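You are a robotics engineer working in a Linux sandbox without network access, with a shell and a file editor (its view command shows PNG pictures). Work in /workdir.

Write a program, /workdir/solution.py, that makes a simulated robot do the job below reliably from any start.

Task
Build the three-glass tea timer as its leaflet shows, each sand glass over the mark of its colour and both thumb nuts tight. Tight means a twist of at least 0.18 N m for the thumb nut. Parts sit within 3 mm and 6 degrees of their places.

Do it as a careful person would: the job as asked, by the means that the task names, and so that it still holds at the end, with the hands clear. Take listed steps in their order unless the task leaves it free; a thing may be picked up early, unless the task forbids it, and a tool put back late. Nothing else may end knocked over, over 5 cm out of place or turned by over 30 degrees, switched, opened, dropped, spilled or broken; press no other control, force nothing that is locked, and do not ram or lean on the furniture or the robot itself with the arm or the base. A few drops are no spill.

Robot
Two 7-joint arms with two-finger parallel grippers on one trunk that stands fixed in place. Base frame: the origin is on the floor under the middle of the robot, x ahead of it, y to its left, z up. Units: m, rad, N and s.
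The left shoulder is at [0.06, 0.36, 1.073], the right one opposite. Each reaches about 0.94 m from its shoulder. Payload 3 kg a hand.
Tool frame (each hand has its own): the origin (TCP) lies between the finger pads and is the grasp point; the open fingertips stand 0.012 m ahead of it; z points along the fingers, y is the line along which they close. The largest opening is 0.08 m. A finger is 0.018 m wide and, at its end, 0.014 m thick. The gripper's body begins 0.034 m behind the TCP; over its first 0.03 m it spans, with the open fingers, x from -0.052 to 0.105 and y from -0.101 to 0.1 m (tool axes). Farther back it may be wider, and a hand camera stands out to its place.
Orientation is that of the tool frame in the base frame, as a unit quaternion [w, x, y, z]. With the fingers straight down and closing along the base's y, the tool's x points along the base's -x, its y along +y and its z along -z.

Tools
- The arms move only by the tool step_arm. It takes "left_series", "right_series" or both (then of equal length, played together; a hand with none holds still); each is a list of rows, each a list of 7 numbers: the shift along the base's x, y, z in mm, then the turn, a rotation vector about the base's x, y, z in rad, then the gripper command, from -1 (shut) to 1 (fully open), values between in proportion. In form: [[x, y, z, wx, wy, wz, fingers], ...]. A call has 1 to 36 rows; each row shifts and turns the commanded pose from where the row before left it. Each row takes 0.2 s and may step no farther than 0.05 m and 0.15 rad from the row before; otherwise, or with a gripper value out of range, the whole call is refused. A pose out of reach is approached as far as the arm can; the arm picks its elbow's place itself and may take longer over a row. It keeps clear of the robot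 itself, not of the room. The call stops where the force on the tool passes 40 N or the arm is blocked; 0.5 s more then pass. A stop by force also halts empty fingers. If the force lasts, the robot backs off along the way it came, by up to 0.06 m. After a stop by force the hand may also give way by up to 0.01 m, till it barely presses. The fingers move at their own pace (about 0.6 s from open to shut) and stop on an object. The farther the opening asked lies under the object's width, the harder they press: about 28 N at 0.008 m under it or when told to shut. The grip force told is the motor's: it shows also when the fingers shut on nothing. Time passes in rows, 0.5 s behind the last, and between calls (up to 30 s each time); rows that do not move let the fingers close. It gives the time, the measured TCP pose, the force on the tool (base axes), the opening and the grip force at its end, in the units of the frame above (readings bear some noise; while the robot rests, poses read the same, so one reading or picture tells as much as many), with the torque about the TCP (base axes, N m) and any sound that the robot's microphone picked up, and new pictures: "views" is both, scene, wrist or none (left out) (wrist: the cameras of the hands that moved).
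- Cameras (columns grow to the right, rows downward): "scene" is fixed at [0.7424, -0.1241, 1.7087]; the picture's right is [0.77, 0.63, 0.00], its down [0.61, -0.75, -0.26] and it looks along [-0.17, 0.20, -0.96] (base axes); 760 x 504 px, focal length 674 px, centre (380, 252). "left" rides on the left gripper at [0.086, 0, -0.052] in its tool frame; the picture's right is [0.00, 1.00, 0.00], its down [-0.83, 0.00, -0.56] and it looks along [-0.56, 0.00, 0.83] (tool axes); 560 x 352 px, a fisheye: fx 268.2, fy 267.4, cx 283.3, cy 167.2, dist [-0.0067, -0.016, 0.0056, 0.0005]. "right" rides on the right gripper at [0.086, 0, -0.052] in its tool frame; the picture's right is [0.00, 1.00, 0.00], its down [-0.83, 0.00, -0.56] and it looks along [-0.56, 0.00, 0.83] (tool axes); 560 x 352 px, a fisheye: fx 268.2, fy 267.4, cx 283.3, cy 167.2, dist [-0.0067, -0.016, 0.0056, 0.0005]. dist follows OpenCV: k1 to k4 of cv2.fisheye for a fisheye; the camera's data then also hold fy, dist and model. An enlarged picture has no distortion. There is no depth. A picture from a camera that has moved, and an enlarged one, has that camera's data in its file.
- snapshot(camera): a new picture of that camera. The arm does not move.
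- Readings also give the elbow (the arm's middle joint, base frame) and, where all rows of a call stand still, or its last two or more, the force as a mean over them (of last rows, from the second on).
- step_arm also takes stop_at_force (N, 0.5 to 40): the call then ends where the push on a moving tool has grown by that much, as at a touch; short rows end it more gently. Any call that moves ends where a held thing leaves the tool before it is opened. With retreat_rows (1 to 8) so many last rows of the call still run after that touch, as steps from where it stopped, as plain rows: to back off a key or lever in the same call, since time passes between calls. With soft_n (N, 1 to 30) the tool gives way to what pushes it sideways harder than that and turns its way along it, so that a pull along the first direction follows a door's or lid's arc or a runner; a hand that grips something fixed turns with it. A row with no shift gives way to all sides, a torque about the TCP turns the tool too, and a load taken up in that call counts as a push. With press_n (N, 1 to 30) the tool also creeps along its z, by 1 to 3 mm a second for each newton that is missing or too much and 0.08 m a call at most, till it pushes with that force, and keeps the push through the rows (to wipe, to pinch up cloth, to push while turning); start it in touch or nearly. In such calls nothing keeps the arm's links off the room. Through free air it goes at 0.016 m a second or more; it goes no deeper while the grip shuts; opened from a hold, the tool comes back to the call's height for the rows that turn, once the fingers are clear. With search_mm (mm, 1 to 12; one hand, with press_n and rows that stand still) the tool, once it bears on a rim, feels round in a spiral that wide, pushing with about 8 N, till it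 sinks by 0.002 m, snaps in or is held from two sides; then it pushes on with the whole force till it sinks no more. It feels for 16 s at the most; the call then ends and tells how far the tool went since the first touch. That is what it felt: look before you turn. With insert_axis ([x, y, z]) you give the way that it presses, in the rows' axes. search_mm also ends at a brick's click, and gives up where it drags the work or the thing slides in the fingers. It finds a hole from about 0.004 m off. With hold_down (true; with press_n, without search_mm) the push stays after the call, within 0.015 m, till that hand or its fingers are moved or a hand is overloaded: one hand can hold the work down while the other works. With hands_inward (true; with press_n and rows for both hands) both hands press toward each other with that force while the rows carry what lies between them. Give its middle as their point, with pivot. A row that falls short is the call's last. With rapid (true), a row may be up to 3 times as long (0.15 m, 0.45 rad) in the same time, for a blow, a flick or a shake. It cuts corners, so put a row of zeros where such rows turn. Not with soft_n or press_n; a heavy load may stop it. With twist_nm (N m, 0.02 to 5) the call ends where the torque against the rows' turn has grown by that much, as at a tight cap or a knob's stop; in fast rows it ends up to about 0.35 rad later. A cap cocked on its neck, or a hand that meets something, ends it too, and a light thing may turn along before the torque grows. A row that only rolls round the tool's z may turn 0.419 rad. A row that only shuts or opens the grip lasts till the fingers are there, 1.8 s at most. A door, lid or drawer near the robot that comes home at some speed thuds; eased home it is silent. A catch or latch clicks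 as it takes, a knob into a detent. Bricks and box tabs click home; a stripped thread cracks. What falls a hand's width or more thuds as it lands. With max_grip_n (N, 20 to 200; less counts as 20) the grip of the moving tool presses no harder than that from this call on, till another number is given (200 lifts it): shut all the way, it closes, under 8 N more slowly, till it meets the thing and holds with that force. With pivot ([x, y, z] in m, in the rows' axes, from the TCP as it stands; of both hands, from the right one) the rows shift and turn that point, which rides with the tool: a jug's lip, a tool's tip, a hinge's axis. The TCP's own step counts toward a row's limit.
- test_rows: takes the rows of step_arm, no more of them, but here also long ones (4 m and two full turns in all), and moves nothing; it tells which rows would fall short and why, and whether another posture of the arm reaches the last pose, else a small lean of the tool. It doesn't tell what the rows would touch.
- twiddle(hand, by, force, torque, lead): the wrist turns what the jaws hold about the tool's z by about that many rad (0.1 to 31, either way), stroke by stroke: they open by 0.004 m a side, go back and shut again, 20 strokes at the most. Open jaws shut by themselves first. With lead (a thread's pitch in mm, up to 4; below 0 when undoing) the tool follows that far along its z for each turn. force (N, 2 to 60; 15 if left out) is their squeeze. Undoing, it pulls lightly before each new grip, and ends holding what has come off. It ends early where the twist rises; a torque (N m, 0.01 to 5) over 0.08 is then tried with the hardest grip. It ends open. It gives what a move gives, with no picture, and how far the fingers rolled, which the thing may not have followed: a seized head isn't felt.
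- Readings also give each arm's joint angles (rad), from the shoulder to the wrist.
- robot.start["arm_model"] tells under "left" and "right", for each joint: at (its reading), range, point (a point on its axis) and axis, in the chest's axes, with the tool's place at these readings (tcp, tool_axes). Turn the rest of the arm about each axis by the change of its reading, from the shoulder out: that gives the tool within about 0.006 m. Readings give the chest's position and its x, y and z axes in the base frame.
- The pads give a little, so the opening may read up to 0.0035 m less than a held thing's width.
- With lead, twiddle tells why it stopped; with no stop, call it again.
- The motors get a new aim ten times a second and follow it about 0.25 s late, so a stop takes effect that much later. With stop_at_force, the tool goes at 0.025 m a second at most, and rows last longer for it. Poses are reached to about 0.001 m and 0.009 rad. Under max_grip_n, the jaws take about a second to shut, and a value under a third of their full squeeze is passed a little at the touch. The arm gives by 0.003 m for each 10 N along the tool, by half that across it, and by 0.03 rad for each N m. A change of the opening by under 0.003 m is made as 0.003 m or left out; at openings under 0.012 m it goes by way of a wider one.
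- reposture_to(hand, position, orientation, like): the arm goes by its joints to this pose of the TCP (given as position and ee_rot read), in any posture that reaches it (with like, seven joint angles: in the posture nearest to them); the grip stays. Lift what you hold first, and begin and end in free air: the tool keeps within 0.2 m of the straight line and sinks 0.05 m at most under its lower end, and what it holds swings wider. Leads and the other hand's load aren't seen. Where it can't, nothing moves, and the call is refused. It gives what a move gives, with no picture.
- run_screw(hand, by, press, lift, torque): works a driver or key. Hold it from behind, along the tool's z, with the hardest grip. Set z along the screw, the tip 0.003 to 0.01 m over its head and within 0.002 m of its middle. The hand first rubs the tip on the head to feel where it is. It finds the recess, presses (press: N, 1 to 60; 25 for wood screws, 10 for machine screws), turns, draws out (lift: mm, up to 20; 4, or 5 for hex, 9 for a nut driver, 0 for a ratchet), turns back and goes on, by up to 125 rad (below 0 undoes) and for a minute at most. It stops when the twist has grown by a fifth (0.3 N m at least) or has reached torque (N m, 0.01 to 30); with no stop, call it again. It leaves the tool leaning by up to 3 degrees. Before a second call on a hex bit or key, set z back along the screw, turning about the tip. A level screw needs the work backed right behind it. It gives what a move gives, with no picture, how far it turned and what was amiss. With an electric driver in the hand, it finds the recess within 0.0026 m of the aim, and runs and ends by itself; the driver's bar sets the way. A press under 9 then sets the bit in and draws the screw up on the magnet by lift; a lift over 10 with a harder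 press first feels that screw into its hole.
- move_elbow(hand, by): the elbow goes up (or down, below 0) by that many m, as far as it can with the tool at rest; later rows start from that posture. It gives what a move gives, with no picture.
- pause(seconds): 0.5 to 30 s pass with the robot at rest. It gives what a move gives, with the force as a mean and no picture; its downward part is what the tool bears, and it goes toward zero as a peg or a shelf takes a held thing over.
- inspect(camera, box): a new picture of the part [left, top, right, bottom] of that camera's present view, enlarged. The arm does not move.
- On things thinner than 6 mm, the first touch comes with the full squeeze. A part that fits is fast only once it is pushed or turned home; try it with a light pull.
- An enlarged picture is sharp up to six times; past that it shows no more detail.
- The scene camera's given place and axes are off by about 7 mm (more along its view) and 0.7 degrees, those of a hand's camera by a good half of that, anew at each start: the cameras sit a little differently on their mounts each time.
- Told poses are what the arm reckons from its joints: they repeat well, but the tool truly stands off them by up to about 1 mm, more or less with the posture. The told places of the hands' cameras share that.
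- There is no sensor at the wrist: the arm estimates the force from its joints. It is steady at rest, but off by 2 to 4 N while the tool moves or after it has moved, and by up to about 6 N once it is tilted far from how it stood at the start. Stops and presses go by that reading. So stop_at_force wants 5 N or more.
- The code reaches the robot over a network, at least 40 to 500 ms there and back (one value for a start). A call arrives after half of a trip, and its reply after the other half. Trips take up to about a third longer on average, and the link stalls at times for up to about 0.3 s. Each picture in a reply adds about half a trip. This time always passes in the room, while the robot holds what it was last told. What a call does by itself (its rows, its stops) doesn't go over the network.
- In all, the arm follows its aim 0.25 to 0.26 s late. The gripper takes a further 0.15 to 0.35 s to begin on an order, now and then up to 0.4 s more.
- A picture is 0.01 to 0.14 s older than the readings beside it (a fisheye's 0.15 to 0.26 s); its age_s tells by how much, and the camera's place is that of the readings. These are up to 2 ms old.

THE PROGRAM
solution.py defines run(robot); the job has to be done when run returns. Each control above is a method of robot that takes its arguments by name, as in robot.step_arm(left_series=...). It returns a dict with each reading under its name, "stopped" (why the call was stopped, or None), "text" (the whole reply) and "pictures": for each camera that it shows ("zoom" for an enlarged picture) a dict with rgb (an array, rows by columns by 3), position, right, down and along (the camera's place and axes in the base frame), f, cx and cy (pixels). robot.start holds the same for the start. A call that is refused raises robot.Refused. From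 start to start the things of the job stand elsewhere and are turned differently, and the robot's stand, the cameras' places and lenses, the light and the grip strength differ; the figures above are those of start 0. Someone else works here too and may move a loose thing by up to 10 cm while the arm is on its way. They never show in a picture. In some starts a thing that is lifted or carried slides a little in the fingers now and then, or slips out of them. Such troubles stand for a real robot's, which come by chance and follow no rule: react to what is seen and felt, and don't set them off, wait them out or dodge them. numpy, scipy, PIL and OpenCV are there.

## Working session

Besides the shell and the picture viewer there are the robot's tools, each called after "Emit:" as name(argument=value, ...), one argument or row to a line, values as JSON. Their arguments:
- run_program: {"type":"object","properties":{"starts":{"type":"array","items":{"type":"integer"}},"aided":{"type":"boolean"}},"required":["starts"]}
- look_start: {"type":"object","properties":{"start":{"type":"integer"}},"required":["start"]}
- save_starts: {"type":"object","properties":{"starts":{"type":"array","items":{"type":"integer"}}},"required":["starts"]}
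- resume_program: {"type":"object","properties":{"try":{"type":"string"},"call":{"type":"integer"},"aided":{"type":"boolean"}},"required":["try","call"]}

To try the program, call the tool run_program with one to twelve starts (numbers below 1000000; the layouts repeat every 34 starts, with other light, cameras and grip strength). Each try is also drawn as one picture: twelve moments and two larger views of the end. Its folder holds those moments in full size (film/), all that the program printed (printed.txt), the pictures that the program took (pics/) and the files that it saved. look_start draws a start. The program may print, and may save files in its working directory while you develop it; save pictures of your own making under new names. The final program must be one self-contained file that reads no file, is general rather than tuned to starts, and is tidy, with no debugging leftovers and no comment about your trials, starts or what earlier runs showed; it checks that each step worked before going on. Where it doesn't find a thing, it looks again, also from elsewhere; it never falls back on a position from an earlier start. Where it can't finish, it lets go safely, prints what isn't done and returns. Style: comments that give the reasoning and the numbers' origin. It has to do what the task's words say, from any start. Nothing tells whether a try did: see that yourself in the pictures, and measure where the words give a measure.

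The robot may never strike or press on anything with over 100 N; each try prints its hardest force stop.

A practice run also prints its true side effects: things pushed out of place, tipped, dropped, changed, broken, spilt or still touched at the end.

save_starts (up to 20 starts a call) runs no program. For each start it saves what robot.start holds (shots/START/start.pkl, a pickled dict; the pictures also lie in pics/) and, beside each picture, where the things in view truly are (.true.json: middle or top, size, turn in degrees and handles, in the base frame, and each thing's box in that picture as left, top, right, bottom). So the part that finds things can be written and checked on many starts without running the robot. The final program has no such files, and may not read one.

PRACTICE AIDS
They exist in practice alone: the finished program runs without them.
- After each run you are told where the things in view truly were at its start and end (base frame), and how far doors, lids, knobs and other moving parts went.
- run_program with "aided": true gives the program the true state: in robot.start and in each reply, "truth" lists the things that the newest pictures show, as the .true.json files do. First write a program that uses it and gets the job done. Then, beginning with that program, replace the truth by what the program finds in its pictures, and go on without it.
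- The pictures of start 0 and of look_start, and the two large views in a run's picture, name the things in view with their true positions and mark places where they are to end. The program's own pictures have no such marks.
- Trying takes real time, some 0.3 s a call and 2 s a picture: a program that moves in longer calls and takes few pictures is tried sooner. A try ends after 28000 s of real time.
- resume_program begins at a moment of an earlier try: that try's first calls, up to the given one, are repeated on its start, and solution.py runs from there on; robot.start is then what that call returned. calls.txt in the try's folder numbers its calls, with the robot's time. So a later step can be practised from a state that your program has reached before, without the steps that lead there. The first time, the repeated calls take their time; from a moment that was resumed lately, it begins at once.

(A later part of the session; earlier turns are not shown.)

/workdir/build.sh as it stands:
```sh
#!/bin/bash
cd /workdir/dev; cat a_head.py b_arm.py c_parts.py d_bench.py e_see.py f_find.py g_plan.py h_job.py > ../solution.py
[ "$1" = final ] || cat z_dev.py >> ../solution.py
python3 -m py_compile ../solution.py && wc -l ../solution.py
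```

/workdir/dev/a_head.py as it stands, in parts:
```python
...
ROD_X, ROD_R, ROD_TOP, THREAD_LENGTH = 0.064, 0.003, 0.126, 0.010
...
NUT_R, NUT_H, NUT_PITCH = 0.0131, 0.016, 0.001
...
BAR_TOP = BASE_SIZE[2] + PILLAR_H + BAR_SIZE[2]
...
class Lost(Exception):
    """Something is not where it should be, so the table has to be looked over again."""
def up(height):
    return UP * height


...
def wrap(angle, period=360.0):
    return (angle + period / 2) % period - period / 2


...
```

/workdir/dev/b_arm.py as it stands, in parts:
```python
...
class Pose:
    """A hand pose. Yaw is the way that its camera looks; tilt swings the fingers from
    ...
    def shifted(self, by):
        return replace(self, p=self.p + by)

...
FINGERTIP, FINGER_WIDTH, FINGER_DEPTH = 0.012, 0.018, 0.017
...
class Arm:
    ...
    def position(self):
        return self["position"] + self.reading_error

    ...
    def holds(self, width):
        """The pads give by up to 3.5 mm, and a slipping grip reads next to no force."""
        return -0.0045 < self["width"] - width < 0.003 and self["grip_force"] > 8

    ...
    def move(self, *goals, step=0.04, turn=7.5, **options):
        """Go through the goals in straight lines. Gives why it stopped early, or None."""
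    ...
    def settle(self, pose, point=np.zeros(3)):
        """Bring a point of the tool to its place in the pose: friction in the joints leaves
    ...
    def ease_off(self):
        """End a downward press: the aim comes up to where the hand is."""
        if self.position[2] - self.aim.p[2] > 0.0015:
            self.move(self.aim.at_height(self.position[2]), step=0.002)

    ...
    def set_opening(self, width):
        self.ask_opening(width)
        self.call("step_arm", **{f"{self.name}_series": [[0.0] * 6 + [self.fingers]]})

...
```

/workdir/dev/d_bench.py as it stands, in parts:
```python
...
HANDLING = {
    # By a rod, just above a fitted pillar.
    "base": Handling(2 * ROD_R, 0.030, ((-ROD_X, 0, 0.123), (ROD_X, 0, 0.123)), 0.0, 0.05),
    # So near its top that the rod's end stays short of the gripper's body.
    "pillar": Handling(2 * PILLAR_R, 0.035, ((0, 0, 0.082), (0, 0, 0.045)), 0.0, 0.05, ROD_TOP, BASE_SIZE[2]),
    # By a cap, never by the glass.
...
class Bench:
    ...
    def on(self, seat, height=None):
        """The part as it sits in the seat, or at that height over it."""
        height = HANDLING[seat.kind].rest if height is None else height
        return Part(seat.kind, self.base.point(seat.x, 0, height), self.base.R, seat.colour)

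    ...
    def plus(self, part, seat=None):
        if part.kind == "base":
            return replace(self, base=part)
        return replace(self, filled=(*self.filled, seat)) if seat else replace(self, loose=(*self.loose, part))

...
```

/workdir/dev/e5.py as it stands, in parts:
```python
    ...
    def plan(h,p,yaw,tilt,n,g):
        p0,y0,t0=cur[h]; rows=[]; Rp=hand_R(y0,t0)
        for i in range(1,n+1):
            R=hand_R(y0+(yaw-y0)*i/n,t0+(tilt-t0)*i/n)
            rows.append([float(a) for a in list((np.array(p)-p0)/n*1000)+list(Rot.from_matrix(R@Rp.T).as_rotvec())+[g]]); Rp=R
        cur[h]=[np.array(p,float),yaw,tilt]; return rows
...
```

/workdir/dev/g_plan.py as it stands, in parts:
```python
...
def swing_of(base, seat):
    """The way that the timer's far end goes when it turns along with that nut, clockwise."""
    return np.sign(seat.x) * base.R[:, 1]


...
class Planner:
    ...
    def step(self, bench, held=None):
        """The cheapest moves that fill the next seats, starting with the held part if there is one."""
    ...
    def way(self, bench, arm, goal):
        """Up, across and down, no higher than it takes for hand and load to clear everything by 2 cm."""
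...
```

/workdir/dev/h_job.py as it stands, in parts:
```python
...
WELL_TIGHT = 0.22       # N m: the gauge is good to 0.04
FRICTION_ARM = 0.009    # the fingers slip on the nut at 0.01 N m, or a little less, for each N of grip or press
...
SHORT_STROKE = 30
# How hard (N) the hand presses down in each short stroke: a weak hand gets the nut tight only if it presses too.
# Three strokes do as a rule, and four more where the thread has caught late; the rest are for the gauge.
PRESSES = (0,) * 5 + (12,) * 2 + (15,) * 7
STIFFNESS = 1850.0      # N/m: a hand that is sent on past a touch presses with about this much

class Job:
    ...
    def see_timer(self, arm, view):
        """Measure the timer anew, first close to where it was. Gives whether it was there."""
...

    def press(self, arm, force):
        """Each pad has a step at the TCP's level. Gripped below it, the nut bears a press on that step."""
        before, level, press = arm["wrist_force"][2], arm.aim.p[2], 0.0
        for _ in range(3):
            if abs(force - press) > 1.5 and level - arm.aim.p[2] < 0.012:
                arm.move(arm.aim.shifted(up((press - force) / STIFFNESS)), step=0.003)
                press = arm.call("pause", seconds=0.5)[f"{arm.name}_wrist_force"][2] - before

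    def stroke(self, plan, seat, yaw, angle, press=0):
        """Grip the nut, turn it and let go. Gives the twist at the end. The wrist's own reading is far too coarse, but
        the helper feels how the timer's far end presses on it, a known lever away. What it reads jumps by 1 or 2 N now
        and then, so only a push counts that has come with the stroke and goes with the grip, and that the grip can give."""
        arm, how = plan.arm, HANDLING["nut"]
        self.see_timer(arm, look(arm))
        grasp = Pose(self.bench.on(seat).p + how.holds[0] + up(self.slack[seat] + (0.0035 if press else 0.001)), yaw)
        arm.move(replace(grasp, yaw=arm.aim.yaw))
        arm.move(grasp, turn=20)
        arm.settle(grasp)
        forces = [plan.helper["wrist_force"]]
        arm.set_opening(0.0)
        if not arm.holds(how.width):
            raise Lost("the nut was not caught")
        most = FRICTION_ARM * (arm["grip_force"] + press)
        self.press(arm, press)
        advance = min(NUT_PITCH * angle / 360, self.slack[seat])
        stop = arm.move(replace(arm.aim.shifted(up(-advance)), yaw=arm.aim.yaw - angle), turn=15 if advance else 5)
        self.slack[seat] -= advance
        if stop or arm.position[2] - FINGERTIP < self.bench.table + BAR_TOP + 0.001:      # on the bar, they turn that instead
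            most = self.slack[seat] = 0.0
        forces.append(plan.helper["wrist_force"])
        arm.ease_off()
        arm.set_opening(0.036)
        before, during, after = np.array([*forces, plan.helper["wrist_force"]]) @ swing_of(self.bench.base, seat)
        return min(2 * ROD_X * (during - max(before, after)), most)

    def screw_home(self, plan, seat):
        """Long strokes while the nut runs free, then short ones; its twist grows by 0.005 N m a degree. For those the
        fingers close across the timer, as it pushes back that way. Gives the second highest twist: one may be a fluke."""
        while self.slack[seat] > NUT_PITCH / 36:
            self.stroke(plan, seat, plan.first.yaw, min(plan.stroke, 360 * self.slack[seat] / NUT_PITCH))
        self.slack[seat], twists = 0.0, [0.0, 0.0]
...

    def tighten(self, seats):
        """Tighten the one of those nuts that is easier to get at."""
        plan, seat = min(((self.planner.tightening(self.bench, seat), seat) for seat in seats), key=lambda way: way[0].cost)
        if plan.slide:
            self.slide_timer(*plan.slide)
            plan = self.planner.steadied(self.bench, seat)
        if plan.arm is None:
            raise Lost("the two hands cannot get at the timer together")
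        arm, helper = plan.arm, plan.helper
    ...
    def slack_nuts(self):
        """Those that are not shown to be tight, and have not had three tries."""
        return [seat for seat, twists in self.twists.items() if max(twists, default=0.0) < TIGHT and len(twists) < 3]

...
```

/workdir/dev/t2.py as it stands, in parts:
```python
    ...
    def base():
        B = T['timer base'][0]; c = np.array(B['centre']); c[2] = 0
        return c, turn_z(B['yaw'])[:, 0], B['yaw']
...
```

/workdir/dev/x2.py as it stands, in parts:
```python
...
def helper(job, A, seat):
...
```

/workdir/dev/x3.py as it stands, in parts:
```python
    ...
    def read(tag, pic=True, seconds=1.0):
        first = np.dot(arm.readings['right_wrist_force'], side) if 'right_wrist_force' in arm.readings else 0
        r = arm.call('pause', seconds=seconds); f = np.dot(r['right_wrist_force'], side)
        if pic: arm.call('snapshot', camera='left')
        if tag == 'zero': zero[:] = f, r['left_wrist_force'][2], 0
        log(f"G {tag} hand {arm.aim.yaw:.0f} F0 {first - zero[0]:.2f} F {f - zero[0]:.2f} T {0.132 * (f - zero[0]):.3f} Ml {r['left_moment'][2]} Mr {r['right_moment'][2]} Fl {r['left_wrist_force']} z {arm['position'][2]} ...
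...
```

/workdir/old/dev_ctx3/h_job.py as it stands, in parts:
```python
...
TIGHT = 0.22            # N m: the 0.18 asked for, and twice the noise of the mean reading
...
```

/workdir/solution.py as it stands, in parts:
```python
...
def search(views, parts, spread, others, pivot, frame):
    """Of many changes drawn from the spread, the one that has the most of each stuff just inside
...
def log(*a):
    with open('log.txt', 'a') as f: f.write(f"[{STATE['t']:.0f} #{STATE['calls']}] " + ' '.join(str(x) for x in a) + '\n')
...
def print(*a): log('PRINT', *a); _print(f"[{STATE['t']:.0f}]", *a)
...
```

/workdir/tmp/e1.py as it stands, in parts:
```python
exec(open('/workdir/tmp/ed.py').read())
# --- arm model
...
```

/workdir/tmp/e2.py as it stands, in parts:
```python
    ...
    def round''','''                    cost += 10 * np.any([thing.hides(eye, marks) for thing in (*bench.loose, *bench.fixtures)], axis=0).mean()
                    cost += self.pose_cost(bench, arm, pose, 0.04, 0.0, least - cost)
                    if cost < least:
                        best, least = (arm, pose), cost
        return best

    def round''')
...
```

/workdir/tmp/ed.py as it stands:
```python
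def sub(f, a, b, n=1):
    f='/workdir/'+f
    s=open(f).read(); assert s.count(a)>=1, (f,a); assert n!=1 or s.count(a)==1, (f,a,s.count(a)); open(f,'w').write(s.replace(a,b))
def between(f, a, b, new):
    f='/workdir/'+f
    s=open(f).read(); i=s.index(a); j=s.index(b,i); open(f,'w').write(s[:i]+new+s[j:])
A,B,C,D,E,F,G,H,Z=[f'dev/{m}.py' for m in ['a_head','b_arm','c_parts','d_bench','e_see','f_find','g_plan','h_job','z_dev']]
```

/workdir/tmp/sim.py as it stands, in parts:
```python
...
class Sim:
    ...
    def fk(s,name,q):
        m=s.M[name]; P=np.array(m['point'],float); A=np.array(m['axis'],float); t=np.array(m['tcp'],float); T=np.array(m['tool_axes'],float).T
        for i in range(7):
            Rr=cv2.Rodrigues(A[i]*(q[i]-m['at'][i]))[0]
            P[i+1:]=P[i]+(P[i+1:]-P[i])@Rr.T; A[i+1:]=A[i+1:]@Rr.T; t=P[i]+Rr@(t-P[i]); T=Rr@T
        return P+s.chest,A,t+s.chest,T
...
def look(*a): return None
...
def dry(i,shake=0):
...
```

```bash
cd /workdir; grep -l twiddle runs/*/calls.txt | tr '\n' ' '; echo; grep -n "twiddle\|max_grip" dev/*.py old/*/*.py 2>/dev/null | cut -c1-210 | sort -u -t: -k3 | head -20; cat dev/x4.py; grep -n "" runs/026_start4/log.txt | sed -n '/screw_home/,$p' | grep -E "screw_home|stroke" | head -15 | cut -c1-150
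```

```text
runs/010_start8/calls.txt runs/012_start2/calls.txt runs/012_start27/calls.txt runs/012_start8/calls.txt 
dev/x1.py:27:            k = {} if n is None else dict(max_grip_n=n)
dev/t1.py:65:            r = R.call('twiddle', hand='right', by=20, force=15, lead=1.0, torque=0.3 if mode == 'A' else 0.05); show('twiddle'); print(R['joint angles']); tr()
dev/e4.py:8:        r=x.upd(robot.twiddle(hand=h,by=12,force=15,torque=0.05,lead=1.0)); x.show(h,r); print(r['right_joint angles'],time.time()-t0)
dev/x3.py:44:    r = arm.call('twiddle', hand='left', by=2.5, force=60, torque=0.6); log(r['text'][-300:]); arm.take_measured_as_aim(); read('twiddle')

import pickle
def run(robot):
    job = Job(robot); out = []
    rng = np.random.default_rng(1)
    for arm in job.arms:
        job.use(arm); arm.ask_opening(0.0); n = 0
        while n < 22:
            tilt = rng.choice([45, 45, -45, -60, 30]); s = arm.side
            p = np.array([rng.uniform(0.42, 0.75), s * rng.uniform(-0.12, 0.16), 0.93])
            yaw = -s * rng.uniform(30, 150) + 180 * (tilt < 0)
            if n == 0: p, yaw, tilt = np.array([0.6765, 0.1294 * s, 0.93]), -77 * s, 45
            yaws = arm.yaws_for(p, yaw, 360)
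            if not yaws: continue
            pose = Pose(p, yaws[0], tilt)
            if not (0.3 < arm.stretch(pose) < 0.7 and arm.wrist_fits(pose) and arm.elbow_fits(pose)): continue
            n += 1
            job.regroup(arm)
            way = [arm.within_reach(q) for q in arm.aim.steps_to(pose, 0.03, 7.5)]
            stop = arm.move(*way, pose, step=0.03)
            out.append(dict(arm=arm.name, p=pose.p, yaw=pose.yaw, tilt=tilt, stop=stop, q=arm['joint angles'], elbow=arm['elbow'], pos=arm['position']))
            if stop: print(arm.name, pose, stop[:90])
            arm.take_measured_as_aim()
        job.park(arm)
    pickle.dump(dict(out=out, model=robot.start['arm_model'], chest=robot.start['chest position']), open('data.pkl', 'wb'))
178:[672 #355] > screw_home ('left cost 0.8 first [0.6155 0.0777 0.8622] 63 stroke 255 stop [ 0.7097 -0.0281  0.8516] 120 45', -0.064)
181:[688 #366] stroke 255 P0 T -0.005 slack 0.0046 z 0.8692 rel 179.0 nz 0.8610 byaw 150.0 Fh [3.4, 1.7, 0.6] g 19.5 
184:[705 #377] stroke 255 P0 T -0.005 slack 0.0039 z 0.8679 rel -76.0 nz 0.8600 byaw 150.0 Fh [2.3, 0.3, 0.3] g 20.1 
187:[723 #388] stroke 255 P0 T 0.011 slack 0.0032 z 0.8667 rel 28.0 nz 0.8590 byaw 150.0 Fh [2.6, -0.6, 0.3] g 20.2 
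190:[740 #399] stroke 255 P0 T -0.137 slack 0.0025 z 0.866 rel 134.0 nz 0.8580 byaw 149.0 Fh [3.9, 0.5, -0.8] g 19.8 
193:[757 #410] stroke 255 P0 T 0.007 slack 0.0018 z 0.8657 rel -119.0 nz 0.8580 byaw 148.0 Fh [3.8, 0.1, -1.3] g 19.4 
196:[775 #421] stroke 255 P0 T -0.013 slack 0.0011 z 0.865 rel -15.0 nz 0.8570 byaw 149.0 Fh [3.8, 0.8, -1.2] g 19.7 
199:[792 #431] stroke 255 P0 T -0.086 slack 0.0004 z 0.8646 rel 89.0 nz 0.8560 byaw 149.0 Fh [3.2, 1.2, -1.5] g 20.3 
202:[808 #442] stroke 141 P0 T 0.000 slack 0.0000 z 0.8642 rel -52.0 nz 0.8560 byaw 150.0 Fh [3.7, 1.0, -1.6] g 19.8 
205:[822 #453] stroke 30 P0 T 0.170 slack 0.0000 z 0.864 rel -81.0 nz 0.8560 byaw 150.0 Fh [4.2, 1.1, -1.8] g 20.7 
208:[835 #464] stroke 30 P0 T 0.103 slack 0.0000 z 0.8638 rel -91.0 nz 0.8560 byaw 150.0 Fh [3.8, 1.6, -0.2] g 20.3 
211:[848 #475] stroke 30 P0 T 0.144 slack 0.0000 z 0.8638 rel -104.0 nz 0.8560 byaw 150.0 Fh [4.0, 1.4, -0.9] g 19.7 
214:[861 #486] stroke 30 P0 T 0.153 slack 0.0000 z 0.8638 rel -113.0 nz 0.8560 byaw 151.0 Fh [3.8, 1.3, -0.9] g 19.7 
217:[874 #497] stroke 30 P0 T 0.081 slack 0.0000 z 0.8643 rel -114.0 nz 0.8560 byaw 150.0 Fh [4.0, 1.0, -0.8] g 19.6 
221:[888 #508] stroke 30 P12 T 0.151 slack 0.0000 z 0.8635 rel -117.0 nz 0.8560 byaw 150.0 Fh [4.1, 2.0, -1.6] g 19.9 
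```

```bash
cd /workdir; cat > dev/x6.py <<'EOF'
import numpy as np
MODE = 'A'
def run(robot):
    S = dict(robot.start); h = 'left'; fing = [-0.1]
    def call(c, **k):
        r = getattr(robot, c)(**k); S.update(r)
        if r.get('stopped'): print('   stop', r['stopped'][:50])
        return r
    def rows(d=(0, 0, 0), turn=0, n=1, **k):
        return call('step_arm', **{h + '_series': [[*(1000 * np.array(d) / n).tolist(), 0, 0, np.radians(turn) / n, fing[0]]] * n}, **k)
    def truth():
        T = call('snapshot', camera=h)['truth']; p = np.array(S[h + '_position'])
        n = min((t for t in T if t['name'] == 'thumb nut'), key=lambda t: np.linalg.norm(p - t['centre'])); b = [t for t in T if t['name'] == 'timer base'][0]
        return np.array(n['centre']), (n['yaw'] - b['yaw'] + 180) % 360 - 180
    P = lambda: np.array(S[h + '_position']); F = lambda: np.array(S[h + '_wrist_force'])
    def yaw():
        w, x, y, z = S[h + '_ee_rot']; return np.degrees(np.arctan2(-(2 * (x * y - w * z)), 1 - 2 * (x * x + z * z)))
    y0 = yaw() + 30; home, rel = truth(); out = []
    press = dict(A=12, B=12, C=15, D=0, E=15, F=18, G=0)[MODE]
    for k in range(6):
        nut, _ = truth()
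        goal = np.r_[nut[:2], 0.8635 + (0.0035 if press else 0.001)]
        rows(goal - P(), (y0 - yaw() + 180) % 360 - 180, 4); rows(goal - P())
        fing[0] = -1; rows()
        rows(np.r_[home[:2] - P()[:2], 0], n=2)
        f0 = F(); z0 = 0; f = np.zeros(3)
        for _ in range(3 if press and MODE != 'C' else 0):
            d = np.r_[f[:2] / 6600 * (MODE in 'BF'), (f[2] - press) / 1850]; z0 += d[2]
            rows(d, n=3); call('pause', seconds=0.5); f = F() - f0
        z1 = P()[2]
        if MODE == 'C':
            rows(n=12, press_n=press); f = F() - f0; z1 = P()[2]; r = rows(turn=-30, n=8, press_n=press)
        elif MODE == 'D': r = rows(turn=-30, n=36)
        elif MODE == 'E': r = rows(turn=-15, n=6)
        else: r = rows(turn=-30, n=6)
        f2 = F() - f0; z2 = P()[2]
        if not r['stopped'] and z0: rows((0, 0, max(-z0 - (goal[2] - z2), 0)), n=3)
        fing[0] = -0.1; rows()
        nut, now = truth(); print(MODE, f'{rel - now:.0f}', 'f', f.round(0), f2.round(0), f'z {z1:.4f} {z2:.4f}', 'drift', (1000 * (nut - home)[:2]).round()); rel = now
EOF
cp dev/x6.py solution.py
```

```text
(no output)
```

Emit:
resume_program(
  try="026_start4",
  call=497,
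  aided=true,
)

```text
start 4: the program ran to its end; ended at 988 s after 91 calls; force stops 1, the hardest at 40 N; side effects: timer top is still touched; picture: runs/029_start4/film.png
truly, at the start (base frame, m): timer base middle [0.673, 0.046, 0.793], turned 148.0 degrees; green sand glass middle [0.577, -0.077, 0.787], turned 2.0 degrees; yellow sand glass middle [0.445, -0.082, 0.787], turned 2.0 degrees; red sand glass middle [0.511, -0.079, 0.787], turned 2.0 degrees; timer pillar middle [0.816, -0.046, 0.787], turned -22.0 degrees; timer pillar middle [0.881, -0.072, 0.787], turned -22.0 degrees; timer top bar middle [0.434, 0.078, 0.751], turned -25.0 degrees; thumb nut middle [0.635, -0.095, 0.738], turned -98.0 degrees; thumb nut middle [0.7, -0.107, 0.738], turned -44.0 degrees; leaflet middle [0.621, 0.341, 0.863], turned -1.0 degrees; ribbed rest middle [0.434, 0.078, 0.738], turned -25.0 degrees; sand glass rack middle [0.511, -0.079, 0.738], turned 2.0 degrees; peg board middle [0.849, -0.059, 0.747], turned -22.0 degrees
truly, at the end (base frame, m): timer base middle [0.658, 0.043, 0.793], turned 150.0 degrees; green sand glass middle [0.686, 0.028, 0.793], turned 17.0 degrees; yellow sand glass middle [0.658, 0.044, 0.793], turned 18.0 degrees; red sand glass middle [0.63, 0.06, 0.793], turned 0.0 degrees; timer pillar middle [0.713, 0.012, 0.793], turned 10.0 degrees; timer pillar middle [0.602, 0.075, 0.793], turned -95.0 degrees; timer top bar middle [0.658, 0.044, 0.843], turned -29.0 degrees; thumb nut middle [0.714, 0.011, 0.861], turned 43.0 degrees; thumb nut middle [0.603, 0.075, 0.856], turned 22.0 degrees; peg board middle [0.849, -0.06, 0.747], turned -22.0 degrees; ribbed rest middle [0.434, 0.078, 0.738],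 turned -25.0 degrees; sand glass rack middle [0.511, -0.079, 0.738], turned 2.0 degrees; leaflet middle [0.621, 0.341, 0.863], turned -1.0 degrees; small tea syrup bottle middle [1.02, 0.052, 0.79], turned 0.0 degrees; small hibiscus syrup bottle middle [1.1, -0.038, 0.79], turned 0.0 degrees; small mint syrup bottle middle [1.1, 0.092, 0.79], turned 0.0 degrees
A 6 f [-2.  0. 12.] [-2.  3.  8.] z 0.8663 0.8638 drift [-1.  2.]
A 3 f [-3.  2. 12.] [-1.  1.  8.] z 0.8664 0.8638 drift [2. 4.]
A 1 f [-1.  1. 12.] [ 1. -2.  7.] z 0.8666 0.8635 drift [1. 3.]
A 2 f [-2.  2. 11.] [ 1. -1.  8.] z 0.8657 0.8634 drift [-1.  1.]
A 1 f [-3.  2. 11.] [ 2. -0.  8.] z 0.8654 0.8636 drift [2. 3.]
   stop stopped in row 3 (left hand): the force on the too
A 1 f [-3.  3. 12.] [ 1. -4.  6.] z 0.8661 0.8638 drift [0. 1.]
```

```bash
cd /workdir; sed "s/^MODE = .*/MODE = 'C'/" dev/x6.py > solution.py
```

```text
(no output)
```

Emit:
resume_program(
  try="026_start4",
  call=497,
  aided=true,
)

```text
start 4: the program ran to its end; ended at 953 s after 55 calls; force stops 3, the hardest at 40 N; side effects: timer top is still touched; picture: runs/030_start4/film.png
truly, at the start (base frame, m): timer base middle [0.673, 0.046, 0.793], turned 148.0 degrees; green sand glass middle [0.577, -0.077, 0.787], turned 2.0 degrees; yellow sand glass middle [0.445, -0.082, 0.787], turned 2.0 degrees; red sand glass middle [0.511, -0.079, 0.787], turned 2.0 degrees; timer pillar middle [0.816, -0.046, 0.787], turned -22.0 degrees; timer pillar middle [0.881, -0.072, 0.787], turned -22.0 degrees; timer top bar middle [0.434, 0.078, 0.751], turned -25.0 degrees; thumb nut middle [0.635, -0.095, 0.738], turned -98.0 degrees; thumb nut middle [0.7, -0.107, 0.738], turned -44.0 degrees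; leaflet middle [0.621, 0.341, 0.863], turned -1.0 degrees; ribbed rest middle [0.434, 0.078, 0.738], turned -25.0 degrees; sand glass rack middle [0.511, -0.079, 0.738], turned 2.0 degrees; peg board middle [0.849, -0.059, 0.747], turned -22.0 degrees
truly, at the end (base frame, m): timer base middle [0.66, 0.042, 0.793], turned 150.0 degrees; green sand glass middle [0.687, 0.026, 0.793], turned 16.0 degrees; yellow sand glass middle [0.659, 0.043, 0.793], turned 17.0 degrees; red sand glass middle [0.632, 0.059, 0.793], turned -1.0 degrees; timer pillar middle [0.715, 0.01, 0.793], turned 10.0 degrees; timer pillar middle [0.604, 0.074, 0.793], turned -96.0 degrees; timer top bar middle [0.659, 0.042, 0.843], turned -30.0 degrees; thumb nut middle [0.715, 0.01, 0.861], turned 43.0 degrees; thumb nut middle [0.604, 0.074, 0.856], turned 19.0 degrees; peg board middle [0.849, -0.06, 0.747], turned -22.0 degrees; ribbed rest middle [0.434, 0.078, 0.738], turned -25.0 degrees; sand glass rack middle [0.511, -0.079, 0.738], turned 2.0 degrees; leaflet middle [0.621, 0.341, 0.863], turned -1.0 degrees; small tea syrup bottle middle [1.02, 0.052, 0.79], turned 0.0 degrees; small hibiscus syrup bottle middle [1.1, -0.038, 0.79], turned 0.0 degrees; small mint syrup bottle middle [1.1, 0.092, 0.79], turned 0.0 degrees
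C 7 f [-4.  2. 15.] [-4.  1. 18.] z 0.8638 0.8636 drift [3. 4.]
   stop stopped in row 3 (left hand): the force on the too
C 2 f [-2. -4.  1.] [-0. -3. 14.] z 0.8636 0.8634 drift [4. 5.]
C 4 f [-3.  2. 14.] [ 2.  0. 12.] z 0.8637 0.8635 drift [1. 1.]
C 3 f [-3.  2. 16.] [-4.  1. 20.] z 0.8639 0.8635 drift [1. 1.]
   stop stopped in row 2 (left hand): the force on the too
C 1 f [-4.  2. 17.] [-4.  0. 19.] z 0.8637 0.8633 drift [1. 1.]
   stop stopped in row 2 (left hand): the force on the too
C 0 f [-0. -2. 14.] [-1. -5. 16.] z 0.8601 0.8599 drift [1. 0.]
```

```bash
cd /workdir; sed "s/^MODE = .*/MODE = 'D'/" dev/x6.py > solution.py
```

```text
(no output)
```

Emit:
resume_program(
  try="026_start4",
  call=497,
  aided=true,
)

```text
start 4: the program ran to its end; ended at 967 s after 49 calls; force stops 0; side effects: timer top is still touched; picture: runs/031_start4/film.png
truly, at the start (base frame, m): timer base middle [0.673, 0.046, 0.793], turned 148.0 degrees; green sand glass middle [0.577, -0.077, 0.787], turned 2.0 degrees; yellow sand glass middle [0.445, -0.082, 0.787], turned 2.0 degrees; red sand glass middle [0.511, -0.079, 0.787], turned 2.0 degrees; timer pillar middle [0.816, -0.046, 0.787], turned -22.0 degrees; timer pillar middle [0.881, -0.072, 0.787], turned -22.0 degrees; timer top bar middle [0.434, 0.078, 0.751], turned -25.0 degrees; thumb nut middle [0.635, -0.095, 0.738], turned -98.0 degrees; thumb nut middle [0.7, -0.107, 0.738], turned -44.0 degrees; leaflet middle [0.621, 0.341, 0.863], turned -1.0 degrees; ribbed rest middle [0.434, 0.078, 0.738], turned -25.0 degrees; sand glass rack middle [0.511, -0.079, 0.738], turned 2.0 degrees; peg board middle [0.849, -0.059, 0.747], turned -22.0 degrees
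truly, at the end (base frame, m): timer base middle [0.659, 0.043, 0.793], turned 150.0 degrees; green sand glass middle [0.686, 0.027, 0.793], turned 17.0 degrees; yellow sand glass middle [0.658, 0.043, 0.793], turned 17.0 degrees; red sand glass middle [0.631, 0.059, 0.793], turned 1.0 degrees; timer pillar middle [0.714, 0.011, 0.793], turned 10.0 degrees; timer pillar middle [0.603, 0.075, 0.793], turned -95.0 degrees; timer top bar middle [0.659, 0.043, 0.843], turned -30.0 degrees; thumb nut middle [0.714, 0.011, 0.861], turned 43.0 degrees; thumb nut middle [0.604, 0.075, 0.856], turned 23.0 degrees; peg board middle [0.849, -0.06, 0.747], turned -22.0 degrees; ribbed rest middle [0.434, 0.078, 0.738], turned -25.0 degrees; sand glass rack middle [0.511, -0.079, 0.738], turned 2.0 degrees; leaflet middle [0.621, 0.341, 0.863], turned -1.0 degrees; small tea syrup bottle middle [1.02, 0.052, 0.79], turned 0.0 degrees; small hibiscus syrup bottle middle [1.1, -0.038, 0.79], turned 0.0 degrees; small mint syrup bottle middle [1.1, 0.092, 0.79], turned 0.0 degrees
D 2 f [0. 0. 0.] [-1.  1.  2.] z 0.8648 0.8647 drift [0. 1.]
D 2 f [0. 0. 0.] [-4.  1.  2.] z 0.8645 0.8646 drift [0. 0.]
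D 3 f [0. 0. 0.] [-1.  2.  1.] z 0.8647 0.8647 drift [0. 1.]
D 2 f [0. 0. 0.] [ 5.  1. -2.] z 0.8644 0.8644 drift [2. 1.]
D 2 f [0. 0. 0.] [-0. -0.  1.] z 0.8641 0.8638 drift [0. 1.]
D 2 f [0. 0. 0.] [ 1. -0. -1.] z 0.8651 0.8648 drift [1. 1.]
```

```bash
cd /workdir; sed -i "s/G=0)/G=0, H=13)/; s/elif MODE == 'D':/elif MODE in 'DH':/" dev/x6.py; sed "s/^MODE = .*/MODE = 'H'/" dev/x6.py > solution.py
```

```text
(no output)
```

Emit:
resume_program(
  try="026_start4",
  call=497,
  aided=true,
)

```text
start 4: the program ran to its end; ended at 1017 s after 90 calls; force stops 2, the hardest at 40 N; side effects: none; picture: runs/032_start4/film.png
truly, at the start (base frame, m): timer base middle [0.673, 0.046, 0.793], turned 148.0 degrees; green sand glass middle [0.577, -0.077, 0.787], turned 2.0 degrees; yellow sand glass middle [0.445, -0.082, 0.787], turned 2.0 degrees; red sand glass middle [0.511, -0.079, 0.787], turned 2.0 degrees; timer pillar middle [0.816, -0.046, 0.787], turned -22.0 degrees; timer pillar middle [0.881, -0.072, 0.787], turned -22.0 degrees; timer top bar middle [0.434, 0.078, 0.751], turned -25.0 degrees; thumb nut middle [0.635, -0.095, 0.738], turned -98.0 degrees; thumb nut middle [0.7, -0.107, 0.738], turned -44.0 degrees; leaflet middle [0.621, 0.341, 0.863], turned -1.0 degrees; ribbed rest middle [0.434, 0.078, 0.738], turned -25.0 degrees; sand glass rack middle [0.511, -0.079, 0.738], turned 2.0 degrees; peg board middle [0.849, -0.059, 0.747], turned -22.0 degrees
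truly, at the end (base frame, m): timer base middle [0.657, 0.044, 0.793], turned 150.0 degrees; green sand glass middle [0.684, 0.029, 0.793], turned 16.0 degrees; yellow sand glass middle [0.657, 0.045, 0.793], turned 17.0 degrees; red sand glass middle [0.629, 0.061, 0.793], turned 0.0 degrees; timer pillar middle [0.712, 0.013, 0.793], turned 10.0 degrees; timer pillar middle [0.601, 0.076, 0.793], turned -95.0 degrees; timer top bar middle [0.657, 0.045, 0.843], turned -30.0 degrees; thumb nut middle [0.712, 0.012, 0.861], turned 43.0 degrees; thumb nut middle [0.602, 0.076, 0.856], turned 17.0 degrees; peg board middle [0.849, -0.06, 0.747], turned -22.0 degrees; ribbed rest middle [0.434, 0.078, 0.738], turned -25.0 degrees; sand glass rack middle [0.511, -0.079, 0.738], turned 2.0 degrees; leaflet middle [0.621, 0.341, 0.863], turned -1.0 degrees; small tea syrup bottle middle [1.02, 0.052, 0.79], turned 0.0 degrees; small hibiscus syrup bottle middle [1.1, -0.038, 0.79], turned 0.0 degrees; small mint syrup bottle middle [1.1, 0.092, 0.79], turned 0.0 degrees
   stop stopped in row 5 (left hand): the force on the too
H 0 f [-1. -0. 11.] [-0. -0.  0.] z 0.8642 0.8637 drift [0. 1.]
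H 4 f [-1.  3. 12.] [ 2.  1. 10.] z 0.8649 0.8637 drift [-1.  1.]
H 5 f [ 3. -1.  7.] [3. 3. 6.] z 0.8636 0.8636 drift [2. 4.]
   stop stopped in row 3 (left hand): the force on the too
H 3 f [-1.  1. 12.] [-0. -2. 11.] z 0.8655 0.8638 drift [0. 1.]
H 3 f [-4.  3. 13.] [2. 2. 6.] z 0.8654 0.8638 drift [-2.  1.]
H 4 f [-2.  1. 13.] [ 5. -6.  9.] z 0.8648 0.8635 drift [-1.  2.]
```

```bash
cd /workdir; sed "s/^MODE = .*/MODE = 'H'/; s/for k in range(6)/for k in range(30)/; s/if r.get('stopped'): print.*/[print(l) for l in r.get('text', '').splitlines() if 'sound' in l or 'crack' in l]/; s/print(MODE, f'{rel - now:.0f}'.*; rel = now/print(f'{rel - now:.0f}' + '#' * bool(r['stopped']), end=' '); rel = now/" dev/x6.py > solution.py; python3 - <<'EOF'
import re,glob,numpy as np
T=[]
for f in glob.glob('/workdir/runs/026_start*/log.txt'):
    for l in open(f):
        a=re.search(r'stroke (\d+) P0 T (-?[\d.]+) slack ([\d.]+)',l)
        if a and float(a.group(3))>0.0003: T.append(float(a.group(2)))
T=np.array(T); print(len(T),[(x,(T>x).sum()) for x in (0.05,0.08,0.1,0.12,0.15)])
EOF
```

```text
157 [(0.05, np.int64(0)), (0.08, np.int64(0)), (0.1, np.int64(0)), (0.12, np.int64(0)), (0.15, np.int64(0))]
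```

Emit:
resume_program(
  try="026_start4",
  call=497,
  aided=true,
)

```text
start 4: the program ran to its end; ended at 1593 s after 446 calls; force stops 7, the hardest at 40 N; side effects: timer nut is still touched; picture: runs/033_start4/film.png
truly, at the start (base frame, m): timer base middle [0.673, 0.046, 0.793], turned 148.0 degrees; green sand glass middle [0.577, -0.077, 0.787], turned 2.0 degrees; yellow sand glass middle [0.445, -0.082, 0.787], turned 2.0 degrees; red sand glass middle [0.511, -0.079, 0.787], turned 2.0 degrees; timer pillar middle [0.816, -0.046, 0.787], turned -22.0 degrees; timer pillar middle [0.881, -0.072, 0.787], turned -22.0 degrees; timer top bar middle [0.434, 0.078, 0.751], turned -25.0 degrees; thumb nut middle [0.635, -0.095, 0.738], turned -98.0 degrees; thumb nut middle [0.7, -0.107, 0.738], turned -44.0 degrees; leaflet middle [0.621, 0.341, 0.863], turned -1.0 degrees; ribbed rest middle [0.434, 0.078, 0.738], turned -25.0 degrees; sand glass rack middle [0.511, -0.079, 0.738], turned 2.0 degrees; peg board middle [0.849, -0.059, 0.747], turned -22.0 degrees
truly, at the end (base frame, m): timer base middle [0.652, 0.043, 0.793], turned 151.0 degrees; green sand glass middle [0.68, 0.029, 0.793], turned 19.0 degrees; yellow sand glass middle [0.652, 0.044, 0.793], turned 18.0 degrees; red sand glass middle [0.623, 0.059, 0.793], turned -1.0 degrees; timer pillar middle [0.708, 0.013, 0.793], turned 11.0 degrees; timer pillar middle [0.595, 0.074, 0.793], turned -94.0 degrees; timer top bar middle [0.652, 0.044, 0.843], turned -28.0 degrees; thumb nut middle [0.709, 0.013, 0.861], turned 44.0 degrees; thumb nut middle [0.596, 0.074, 0.856], turned -32.0 degrees; peg board middle [0.849, -0.06, 0.747],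 turned -22.0 degrees; ribbed rest middle [0.434, 0.078, 0.738], turned -25.0 degrees; sand glass rack middle [0.511, -0.079, 0.738], turned 2.0 degrees; leaflet middle [0.621, 0.341, 0.863], turned -1.0 degrees; small tea syrup bottle middle [1.02, 0.052, 0.79], turned 0.0 degrees; small hibiscus syrup bottle middle [1.1, -0.038, 0.79], turned 0.0 degrees; small mint syrup bottle middle [1.1, 0.092, 0.79], turned 0.0 degrees
0# 4 3 5 3 3 3 0 3 5 4 2 -1# 4 1 4 0# 3 0 3 4 0 3 4 3 0# 3 0# -357 0
```

```bash
cd /workdir; python3 - <<'EOF'
exec(open('/workdir/tmp/ed.py').read())
s=open('/workdir/dev/h_job.py').read()
a=s.index("# How hard (N) the hand presses down in each short stroke"); b=s.index("STIFFNESS = ")
s=s[:a]+'''BEARS = 0.06            # N m: while a nut runs free, the gauge stays under 0.05
PRESS = 13              # N: with it a weak hand turns half as hard again; much more, and jolts stop the arm
'''+s[b:]
a=s.index("    def press(self, arm, force):"); b=s.index("    def tighten(self, seats):")
s=s[:a]+'''    def press(self, arm, force):
        """Each pad has a step at the TCP's level. Gripped below it, the nut bears a press on that step."""
        before, level, press = arm["wrist_force"][2], arm.aim.p[2], 0.0
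        for _ in range(3):
            if abs(force - press) > 1.5 and level - arm.aim.p[2] < 0.012:
                arm.move(arm.aim.shifted(up((press - force) / STIFFNESS)), step=0.003)
                press = arm.call("pause", seconds=0.5)[f"{arm.name}_wrist_force"][2] - before

    def stroke(self, plan, seat, yaw, angle, press=0):
        """Grip the nut, turn it and let go. Gives the twist at the end. The wrist's own reading is far too coarse, but
        the helper feels how the timer's far end presses on it, a known lever away. What it reads jumps by 1 or 2 N now
        and then, so only a push counts that has come with the stroke and goes with the grip, and that the grip can give."""
        arm, how = plan.arm, HANDLING["nut"]
        if not self.see_timer(arm, look(arm)):
            raise Lost("the timer has not stayed between the hands")
        grasp = Pose(self.bench.on(seat).p + how.holds[0] + up(self.slack[seat] + (0.0035 if press else 0.001)), yaw)
        arm.move(replace(grasp, yaw=arm.aim.yaw))
        arm.move(grasp, turn=20)
        arm.settle(grasp)
        forces = [plan.helper["wrist_force"]]
        arm.set_opening(0.0)
        if not arm.holds(how.width):
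            raise Lost("the nut was not caught")
        most = FRICTION_ARM * (arm["grip_force"] + press)
        # Each stroke shifts the timer by a few mm. Unless that is undone, its end creeps past the helper.
        drift = (grasp.p - plan.first.p) * [1, 1, 0]
        if np.linalg.norm(drift) > 0.002:
            arm.move(arm.aim.shifted(-drift), step=0.002)
            self.bench = self.bench.plus(replace(self.bench.base, p=self.bench.base.p - drift))
        self.press(arm, press)
        advance = min(NUT_PITCH * angle / 360, self.slack[seat])
        stop = arm.move(replace(arm.aim.shifted(up(-advance)), yaw=arm.aim.yaw - angle), turn=15 if advance else 1)
        self.slack[seat] -= advance
        if stop or arm.position[2] - FINGERTIP < self.bench.table + BAR_TOP + 0.001:      # on the bar, they turn that instead
            most = self.slack[seat] = 0.0
        forces.append(plan.helper["wrist_force"])
        arm.ease_off()
        arm.set_opening(0.036)
        before, during, after = np.array([*forces, plan.helper["wrist_force"]]) @ swing_of(self.bench.base, seat)
        return min(2 * ROD_X * (during - max(before, after)), most)

    def short_stroke(self, plan, seat, press):
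        """A slow one, with the fingers closing across the timer, as it pushes back that way."""
        yaws = plan.first.yaw - np.arange(0, plan.stroke - SHORT_STROKE + 1, 5)
        yaw = min(yaws, key=lambda yaw: round(abs(wrap(yaw - SHORT_STROKE / 2 - self.bench.base.yaw, 180))))
        return self.stroke(plan, seat, yaw, SHORT_STROKE, press)

    def screw_home(self, plan, seat):
        """Long strokes while the nut runs free, then short ones; it takes two or three from the bar to tight. If six
        have borne without showing that, the fingers slip, and six more follow with a press. Gives the second highest
        twist: one may be a fluke."""
        while self.slack[seat] > NUT_PITCH / 36:
            self.stroke(plan, seat, plan.first.yaw, min(plan.stroke, 360 * self.slack[seat] / NUT_PITCH))
        self.slack[seat], twists, pressed = 0.0, [0.0, 0.0], 0
        for _ in range(40):     # the camera would not show a count that is two turns out
            slips = pressed or sum(twist > BEARS for twist in twists) == 6
            twists = sorted([*twists, self.short_stroke(plan, seat, PRESS if slips else 0)])
            pressed += bool(slips)
            if twists[-2] >= WELL_TIGHT or pressed == 6:
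                return twists[-2]
        raise Lost("the nut does not come to bear")

'''+s[b:]
s=s.replace('''and have not had three tries."""
        return [seat for seat, twists in self.twists.items() if max(twists, default=0.0) < TIGHT and len(twists) < 3]''','''and have not had two tries."""
        return [seat for seat, twists in self.twists.items() if max(twists, default=0.0) < TIGHT and len(twists) < 2]''')
open('/workdir/dev/h_job.py','w').write(s)
EOF
./build.sh; export OMP_NUM_THREADS=1 OPENBLAS_NUM_THREADS=1; (timeout 560 python3 tmp/sim.py 1 3 5 6 7 8 9 10 12 13 15 16 > tmp/o1.txt 2>&1 & SHAKE=1 timeout 560 python3 tmp/sim.py 17 18 21 22 23 25 26 27 28 29 30 31 33 > tmp/o2.txt 2>&1; wait); cat tmp/o1.txt tmp/o2.txt | cut -c1-170
```

```text
2322 ../solution.py
 1 t 693 rep 11 | l 0.400 /tighten/screw_home [0.3  0.4  1.29] q3 0.79 w 0.38 | r 0.393 /park [-0.14 -0.39  1.33] q3 -0.12 w 0.38
 3 t 751 rep 15 | l 0.387 /tighten/screw_home [0.28 0.39 1.31] q3 0.85 w 0.38 | r 0.397 /tighten/slide_timer/park [-0.14 -0.4   1.33] q3 -0.13 w 0.38
 5 t 731 rep 15 | l 0.386 /tighten/screw_home [0.28 0.39 1.32] q3 0.75 w 0.38 | r 0.383
 6 t 762 rep 12 | l 0.378 | r 0.396 /tighten/park [-0.14 -0.4   1.33] q3 -0.13 w 0.38
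 7 t 706 rep 13 | l 0.369 | r 0.422 /park [-0.14 -0.42  1.32] q3 -0.19 w 0.39
 8 t 754 rep 18 | l 0.399 /tighten/screw_home [0.32 0.4  1.27] q3 0.94 w 0.38 | r 0.423 /pick:nut/park [-0.14 -0.42  1.32] q3 -0.19 w 0.39
 9 t 761 rep 14 | l 0.381 | r 0.404 /park [-0.14 -0.4   1.33] q3 -0.14 w 0.39
10 t 690 rep 13 | l 0.393 /pick:pillar/park [-0.14  0.39  1.33] q3 -0.12 w 0.38 | r 0.380
12 t 786 rep 19 | l 0.371 | r 0.397 /tighten/park [-0.14 -0.4   1.33] q3 -0.13 w 0.38
13 t 685 rep 13 | l 0.387 /tighten/screw_home [0.33 0.39 1.26] q3 0.95 w 0.38 | r 0.382
15 t 711 rep 12 | l 0.377 | r 0.404 /park [-0.14 -0.4   1.33] q3 -0.14 w 0.39
16 t 769 rep 12 | l 0.372 | r 0.424 /park [-0.14 -0.42  1.32] q3 -0.19 w 0.39
17 t 804 rep 16 | l 0.383 | r 0.400 /park [-0.14 -0.4   1.33] q3 -0.14 w 0.39
18 t 730 rep 13 | l 0.395 /tighten/screw_home [0.32 0.4  1.27] q3 0.9 w 0.38 | r 0.403 /park [-0.14 -0.4   1.33] q3 -0.14 w 0.39
21 t 726 rep 11 | l 0.388 /tighten/screw_home [0.31 0.39 1.28] q3 0.87 w 0.38 | r 0.400 /park [-0.14 -0.4   1.33] q3 -0.13 w 0.39
22 t 735 rep 13 | l 0.385 /tighten/screw_home [0.35 0.39 1.23] q3 0.87 w 0.38 | r 0.380
23 t 747 rep 10 | l 0.399 /fit_in:pillar/travel [0.05 0.4  1.4 ] q3 -0.13 w 0.38 | r 0.378
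25 t 766 rep 18 | l 0.386 /tighten/screw_home [0.31 0.39 1.28] q3 0.87 w 0.38 | r 0.378
26 t 753 rep 16 | l 0.407 /tighten/screw_home [0.33 0.41 1.25] q3 0.78 w 0.40 | r 0.394 /park [-0.14 -0.39  1.33] q3 -0.12 w 0.38
27 t 724 rep 14 | l 0.382 | r 0.381
28 t 761 rep 15 | l 0.403 /tighten/screw_home [0.35 0.4  1.22] q3 0.67 w 0.38 | r 0.408 /park [-0.14 -0.41  1.33] q3 -0.15 w 0.39
29 t 707 rep 11 | l 0.384 | r 0.393 /park [-0.14 -0.39  1.33] q3 -0.12 w 0.38
30 t 717 rep 13 | l 0.387 /tighten/screw_home [0.29 0.39 1.3 ] q3 0.83 w 0.38 | r 0.387 /park [-0.14 -0.39  1.33] q3 -0.1 w 0.38
31 t 731 rep 13 | l 0.389 /tighten/screw_home [0.34 0.39 1.24] q3 0.9 w 0.38 | r 0.464 /pick:nut/travel/regroup [ 0.27 -0.46  1.3 ] q3 1.38 w 0.38
```

```bash
cd /workdir; cat > tmp/sim3.py <<'EOF'
exec(open('/workdir/tmp/sim.py').read().rsplit('if __name__',1)[0])
r=dry(int(sys.argv[1]),int(sys.argv[3])); last=None
for x in r.rec:
    if (x[1],x[2])!=last and x[1]==sys.argv[2] and ('nut' in x[2] or 'bar' in x[2] or 'rep' in x[2]): print('    ',x[2],x[3],x[4],r.fk(x[1],x[4])[2].round(2))
    last=x[1],x[2]
EOF
export OMP_NUM_THREADS=1 OPENBLAS_NUM_THREADS=1; python3 tmp/sim3.py 31 right 1 | head -40 | cut -c1-150
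```

```text
31 t 731 rep 13 | l 0.389 /tighten/screw_home [0.34 0.39 1.24] q3 0.9 w 0.38 | r 0.464 /pick:nut/travel/regroup [ 0.27 -0.46  1.3 ] q3 1.38 w 0.38
     reposture [ 0.18 -0.34  1.38] [ 0.11  0.11  0.09  1.73 -0.01  1.3   0.2 ] [ 0.65 -0.24  1.15]
     reposture [ 0.28 -0.28  1.3 ] [ 0.07  0.61  0.9   1.21 -0.47  1.52 -2.56] [0.61 0.07 1.15]
     reposture [ 0.14 -0.31  1.39] [ 0.22  0.03  0.4   1.83 -0.01  1.28 -0.27] [ 0.53 -0.03  1.15]
     /pick:bar/travel [ 0.29 -0.24  1.27] [ 0.39  0.69  0.28  1.57 -0.23  0.92  1.16] [0.63 0.05 0.89]
     /pick:bar [ 0.21 -0.25  1.34] [ 0.49  0.36  0.34  2.27 -0.24  0.53  1.51] [0.42 0.04 0.85]
     /fit_in:bar/travel [ 0.2  -0.25  1.35] [ 0.48  0.33  0.36  2.28 -0.21  0.57  1.49] [0.41 0.04 0.86]
     /fit_in:bar [ 0.24 -0.27  1.33] [ 0.37  0.42  0.28  1.96 -0.16  0.79  1.42] [0.55 0.   0.91]
     /pick:nut/travel [ 0.27 -0.24  1.29] [ 0.44  0.6   0.27  1.59 -0.18  0.98  1.45] [0.61 0.07 0.93]
     /pick:nut [ 0.34 -0.31  1.23] [ 0.06  0.83  0.44  1.67 -0.47  0.75 -0.22] [ 0.67 -0.07  0.79]
     /fit_in:nut/travel [ 0.34 -0.31  1.24] [ 0.05  0.79  0.45  1.68 -0.46  0.78 -0.22] [ 0.67 -0.07  0.81]
     /fit_in:nut [ 0.34 -0.3   1.23] [-0.01  0.92  0.98  1.62 -0.85  1.08 -2.68] [0.56 0.11 0.89]
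     /fit_in:nut/start_nut:nut [ 0.34 -0.29  1.22] [-0.01  0.94  0.97  1.62 -0.87  1.06 -2.68] [0.56 0.11 0.88]
     /pick:nut/travel [ 0.25 -0.21  1.29] [ 0.58  0.58  0.2   1.66 -0.14  0.91  1.65] [0.56 0.11 0.92]
     /pick:nut [ 0.38 -0.3   1.08] [ 0.06  1.33  0.45  0.87 -0.42  0.54 -0.19] [ 0.88 -0.1   0.8 ]
     /put_down:nut/travel [ 0.38 -0.31  1.09] [ 0.05  1.3   0.46  0.9  -0.42  0.55 -0.18] [ 0.88 -0.1   0.81]
     /put_down:nut [ 0.36 -0.43  1.19] [-0.45  1.02  0.84  1.99 -0.63  0.35 -0.91] [ 0.61 -0.06  0.77]
     /pick:nut/travel/regroup [ 0.34 -0.45  1.23] [-0.54  0.93  0.96  2.04 -0.58  0.43 -0.91] [ 0.61 -0.06  0.83]
     reposture [ 0.24 -0.46  1.33] [-0.92  0.63  1.58  1.85 -0.27  1.01 -0.89] [ 0.61 -0.06  1.15]
     /pick:nut/travel [ 0.1  -0.34  1.4 ] [ 0.14 -0.13  0.12  2.02  0.02  1.26  0.26] [ 0.56 -0.22  1.15]
     /pick:nut [ 0.3  -0.27  1.27] [ 0.3   0.66  0.2   1.91 -0.22  0.6  -0.14] [ 0.61 -0.06  0.79]
     /fit_in:nut/travel [ 0.29 -0.27  1.28] [ 0.29  0.62  0.21  1.92 -0.21  0.63 -0.15] [ 0.61 -0.06  0.81]
     /fit_in:nut [ 0.34 -0.3   1.23] [ 0.04  0.85  0.7   1.49 -0.6   1.03 -2.82] [0.66 0.02 0.89]
     /fit_in:nut/start_nut:nut [ 0.34 -0.3   1.23] [ 0.04  0.87  0.69  1.49 -0.61  1.01 -2.82] [0.66 0.02 0.87]
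     reposture [ 0.25 -0.22  1.3 ] [ 0.68  0.55 -0.17  1.1   0.09  1.5   1.53] [0.66 0.02 1.15]
     reposture [ 0.32 -0.29  1.26] [ 0.15  0.73  0.34  0.93  0.49  1.86 -1.95] [ 0.64 -0.01  1.14]
     reposture [ 0.1  -0.34  1.4 ] [ 0.14 -0.13  0.13  2.02  0.02  1.26  0.26] [ 0.56 -0.22  1.15]
     reposture [ 0.12 -0.27  1.38] [ 1.46  0.08 -0.59  1.95 -0.85  0.87  1.52] [0.53 0.08 1.15]
```

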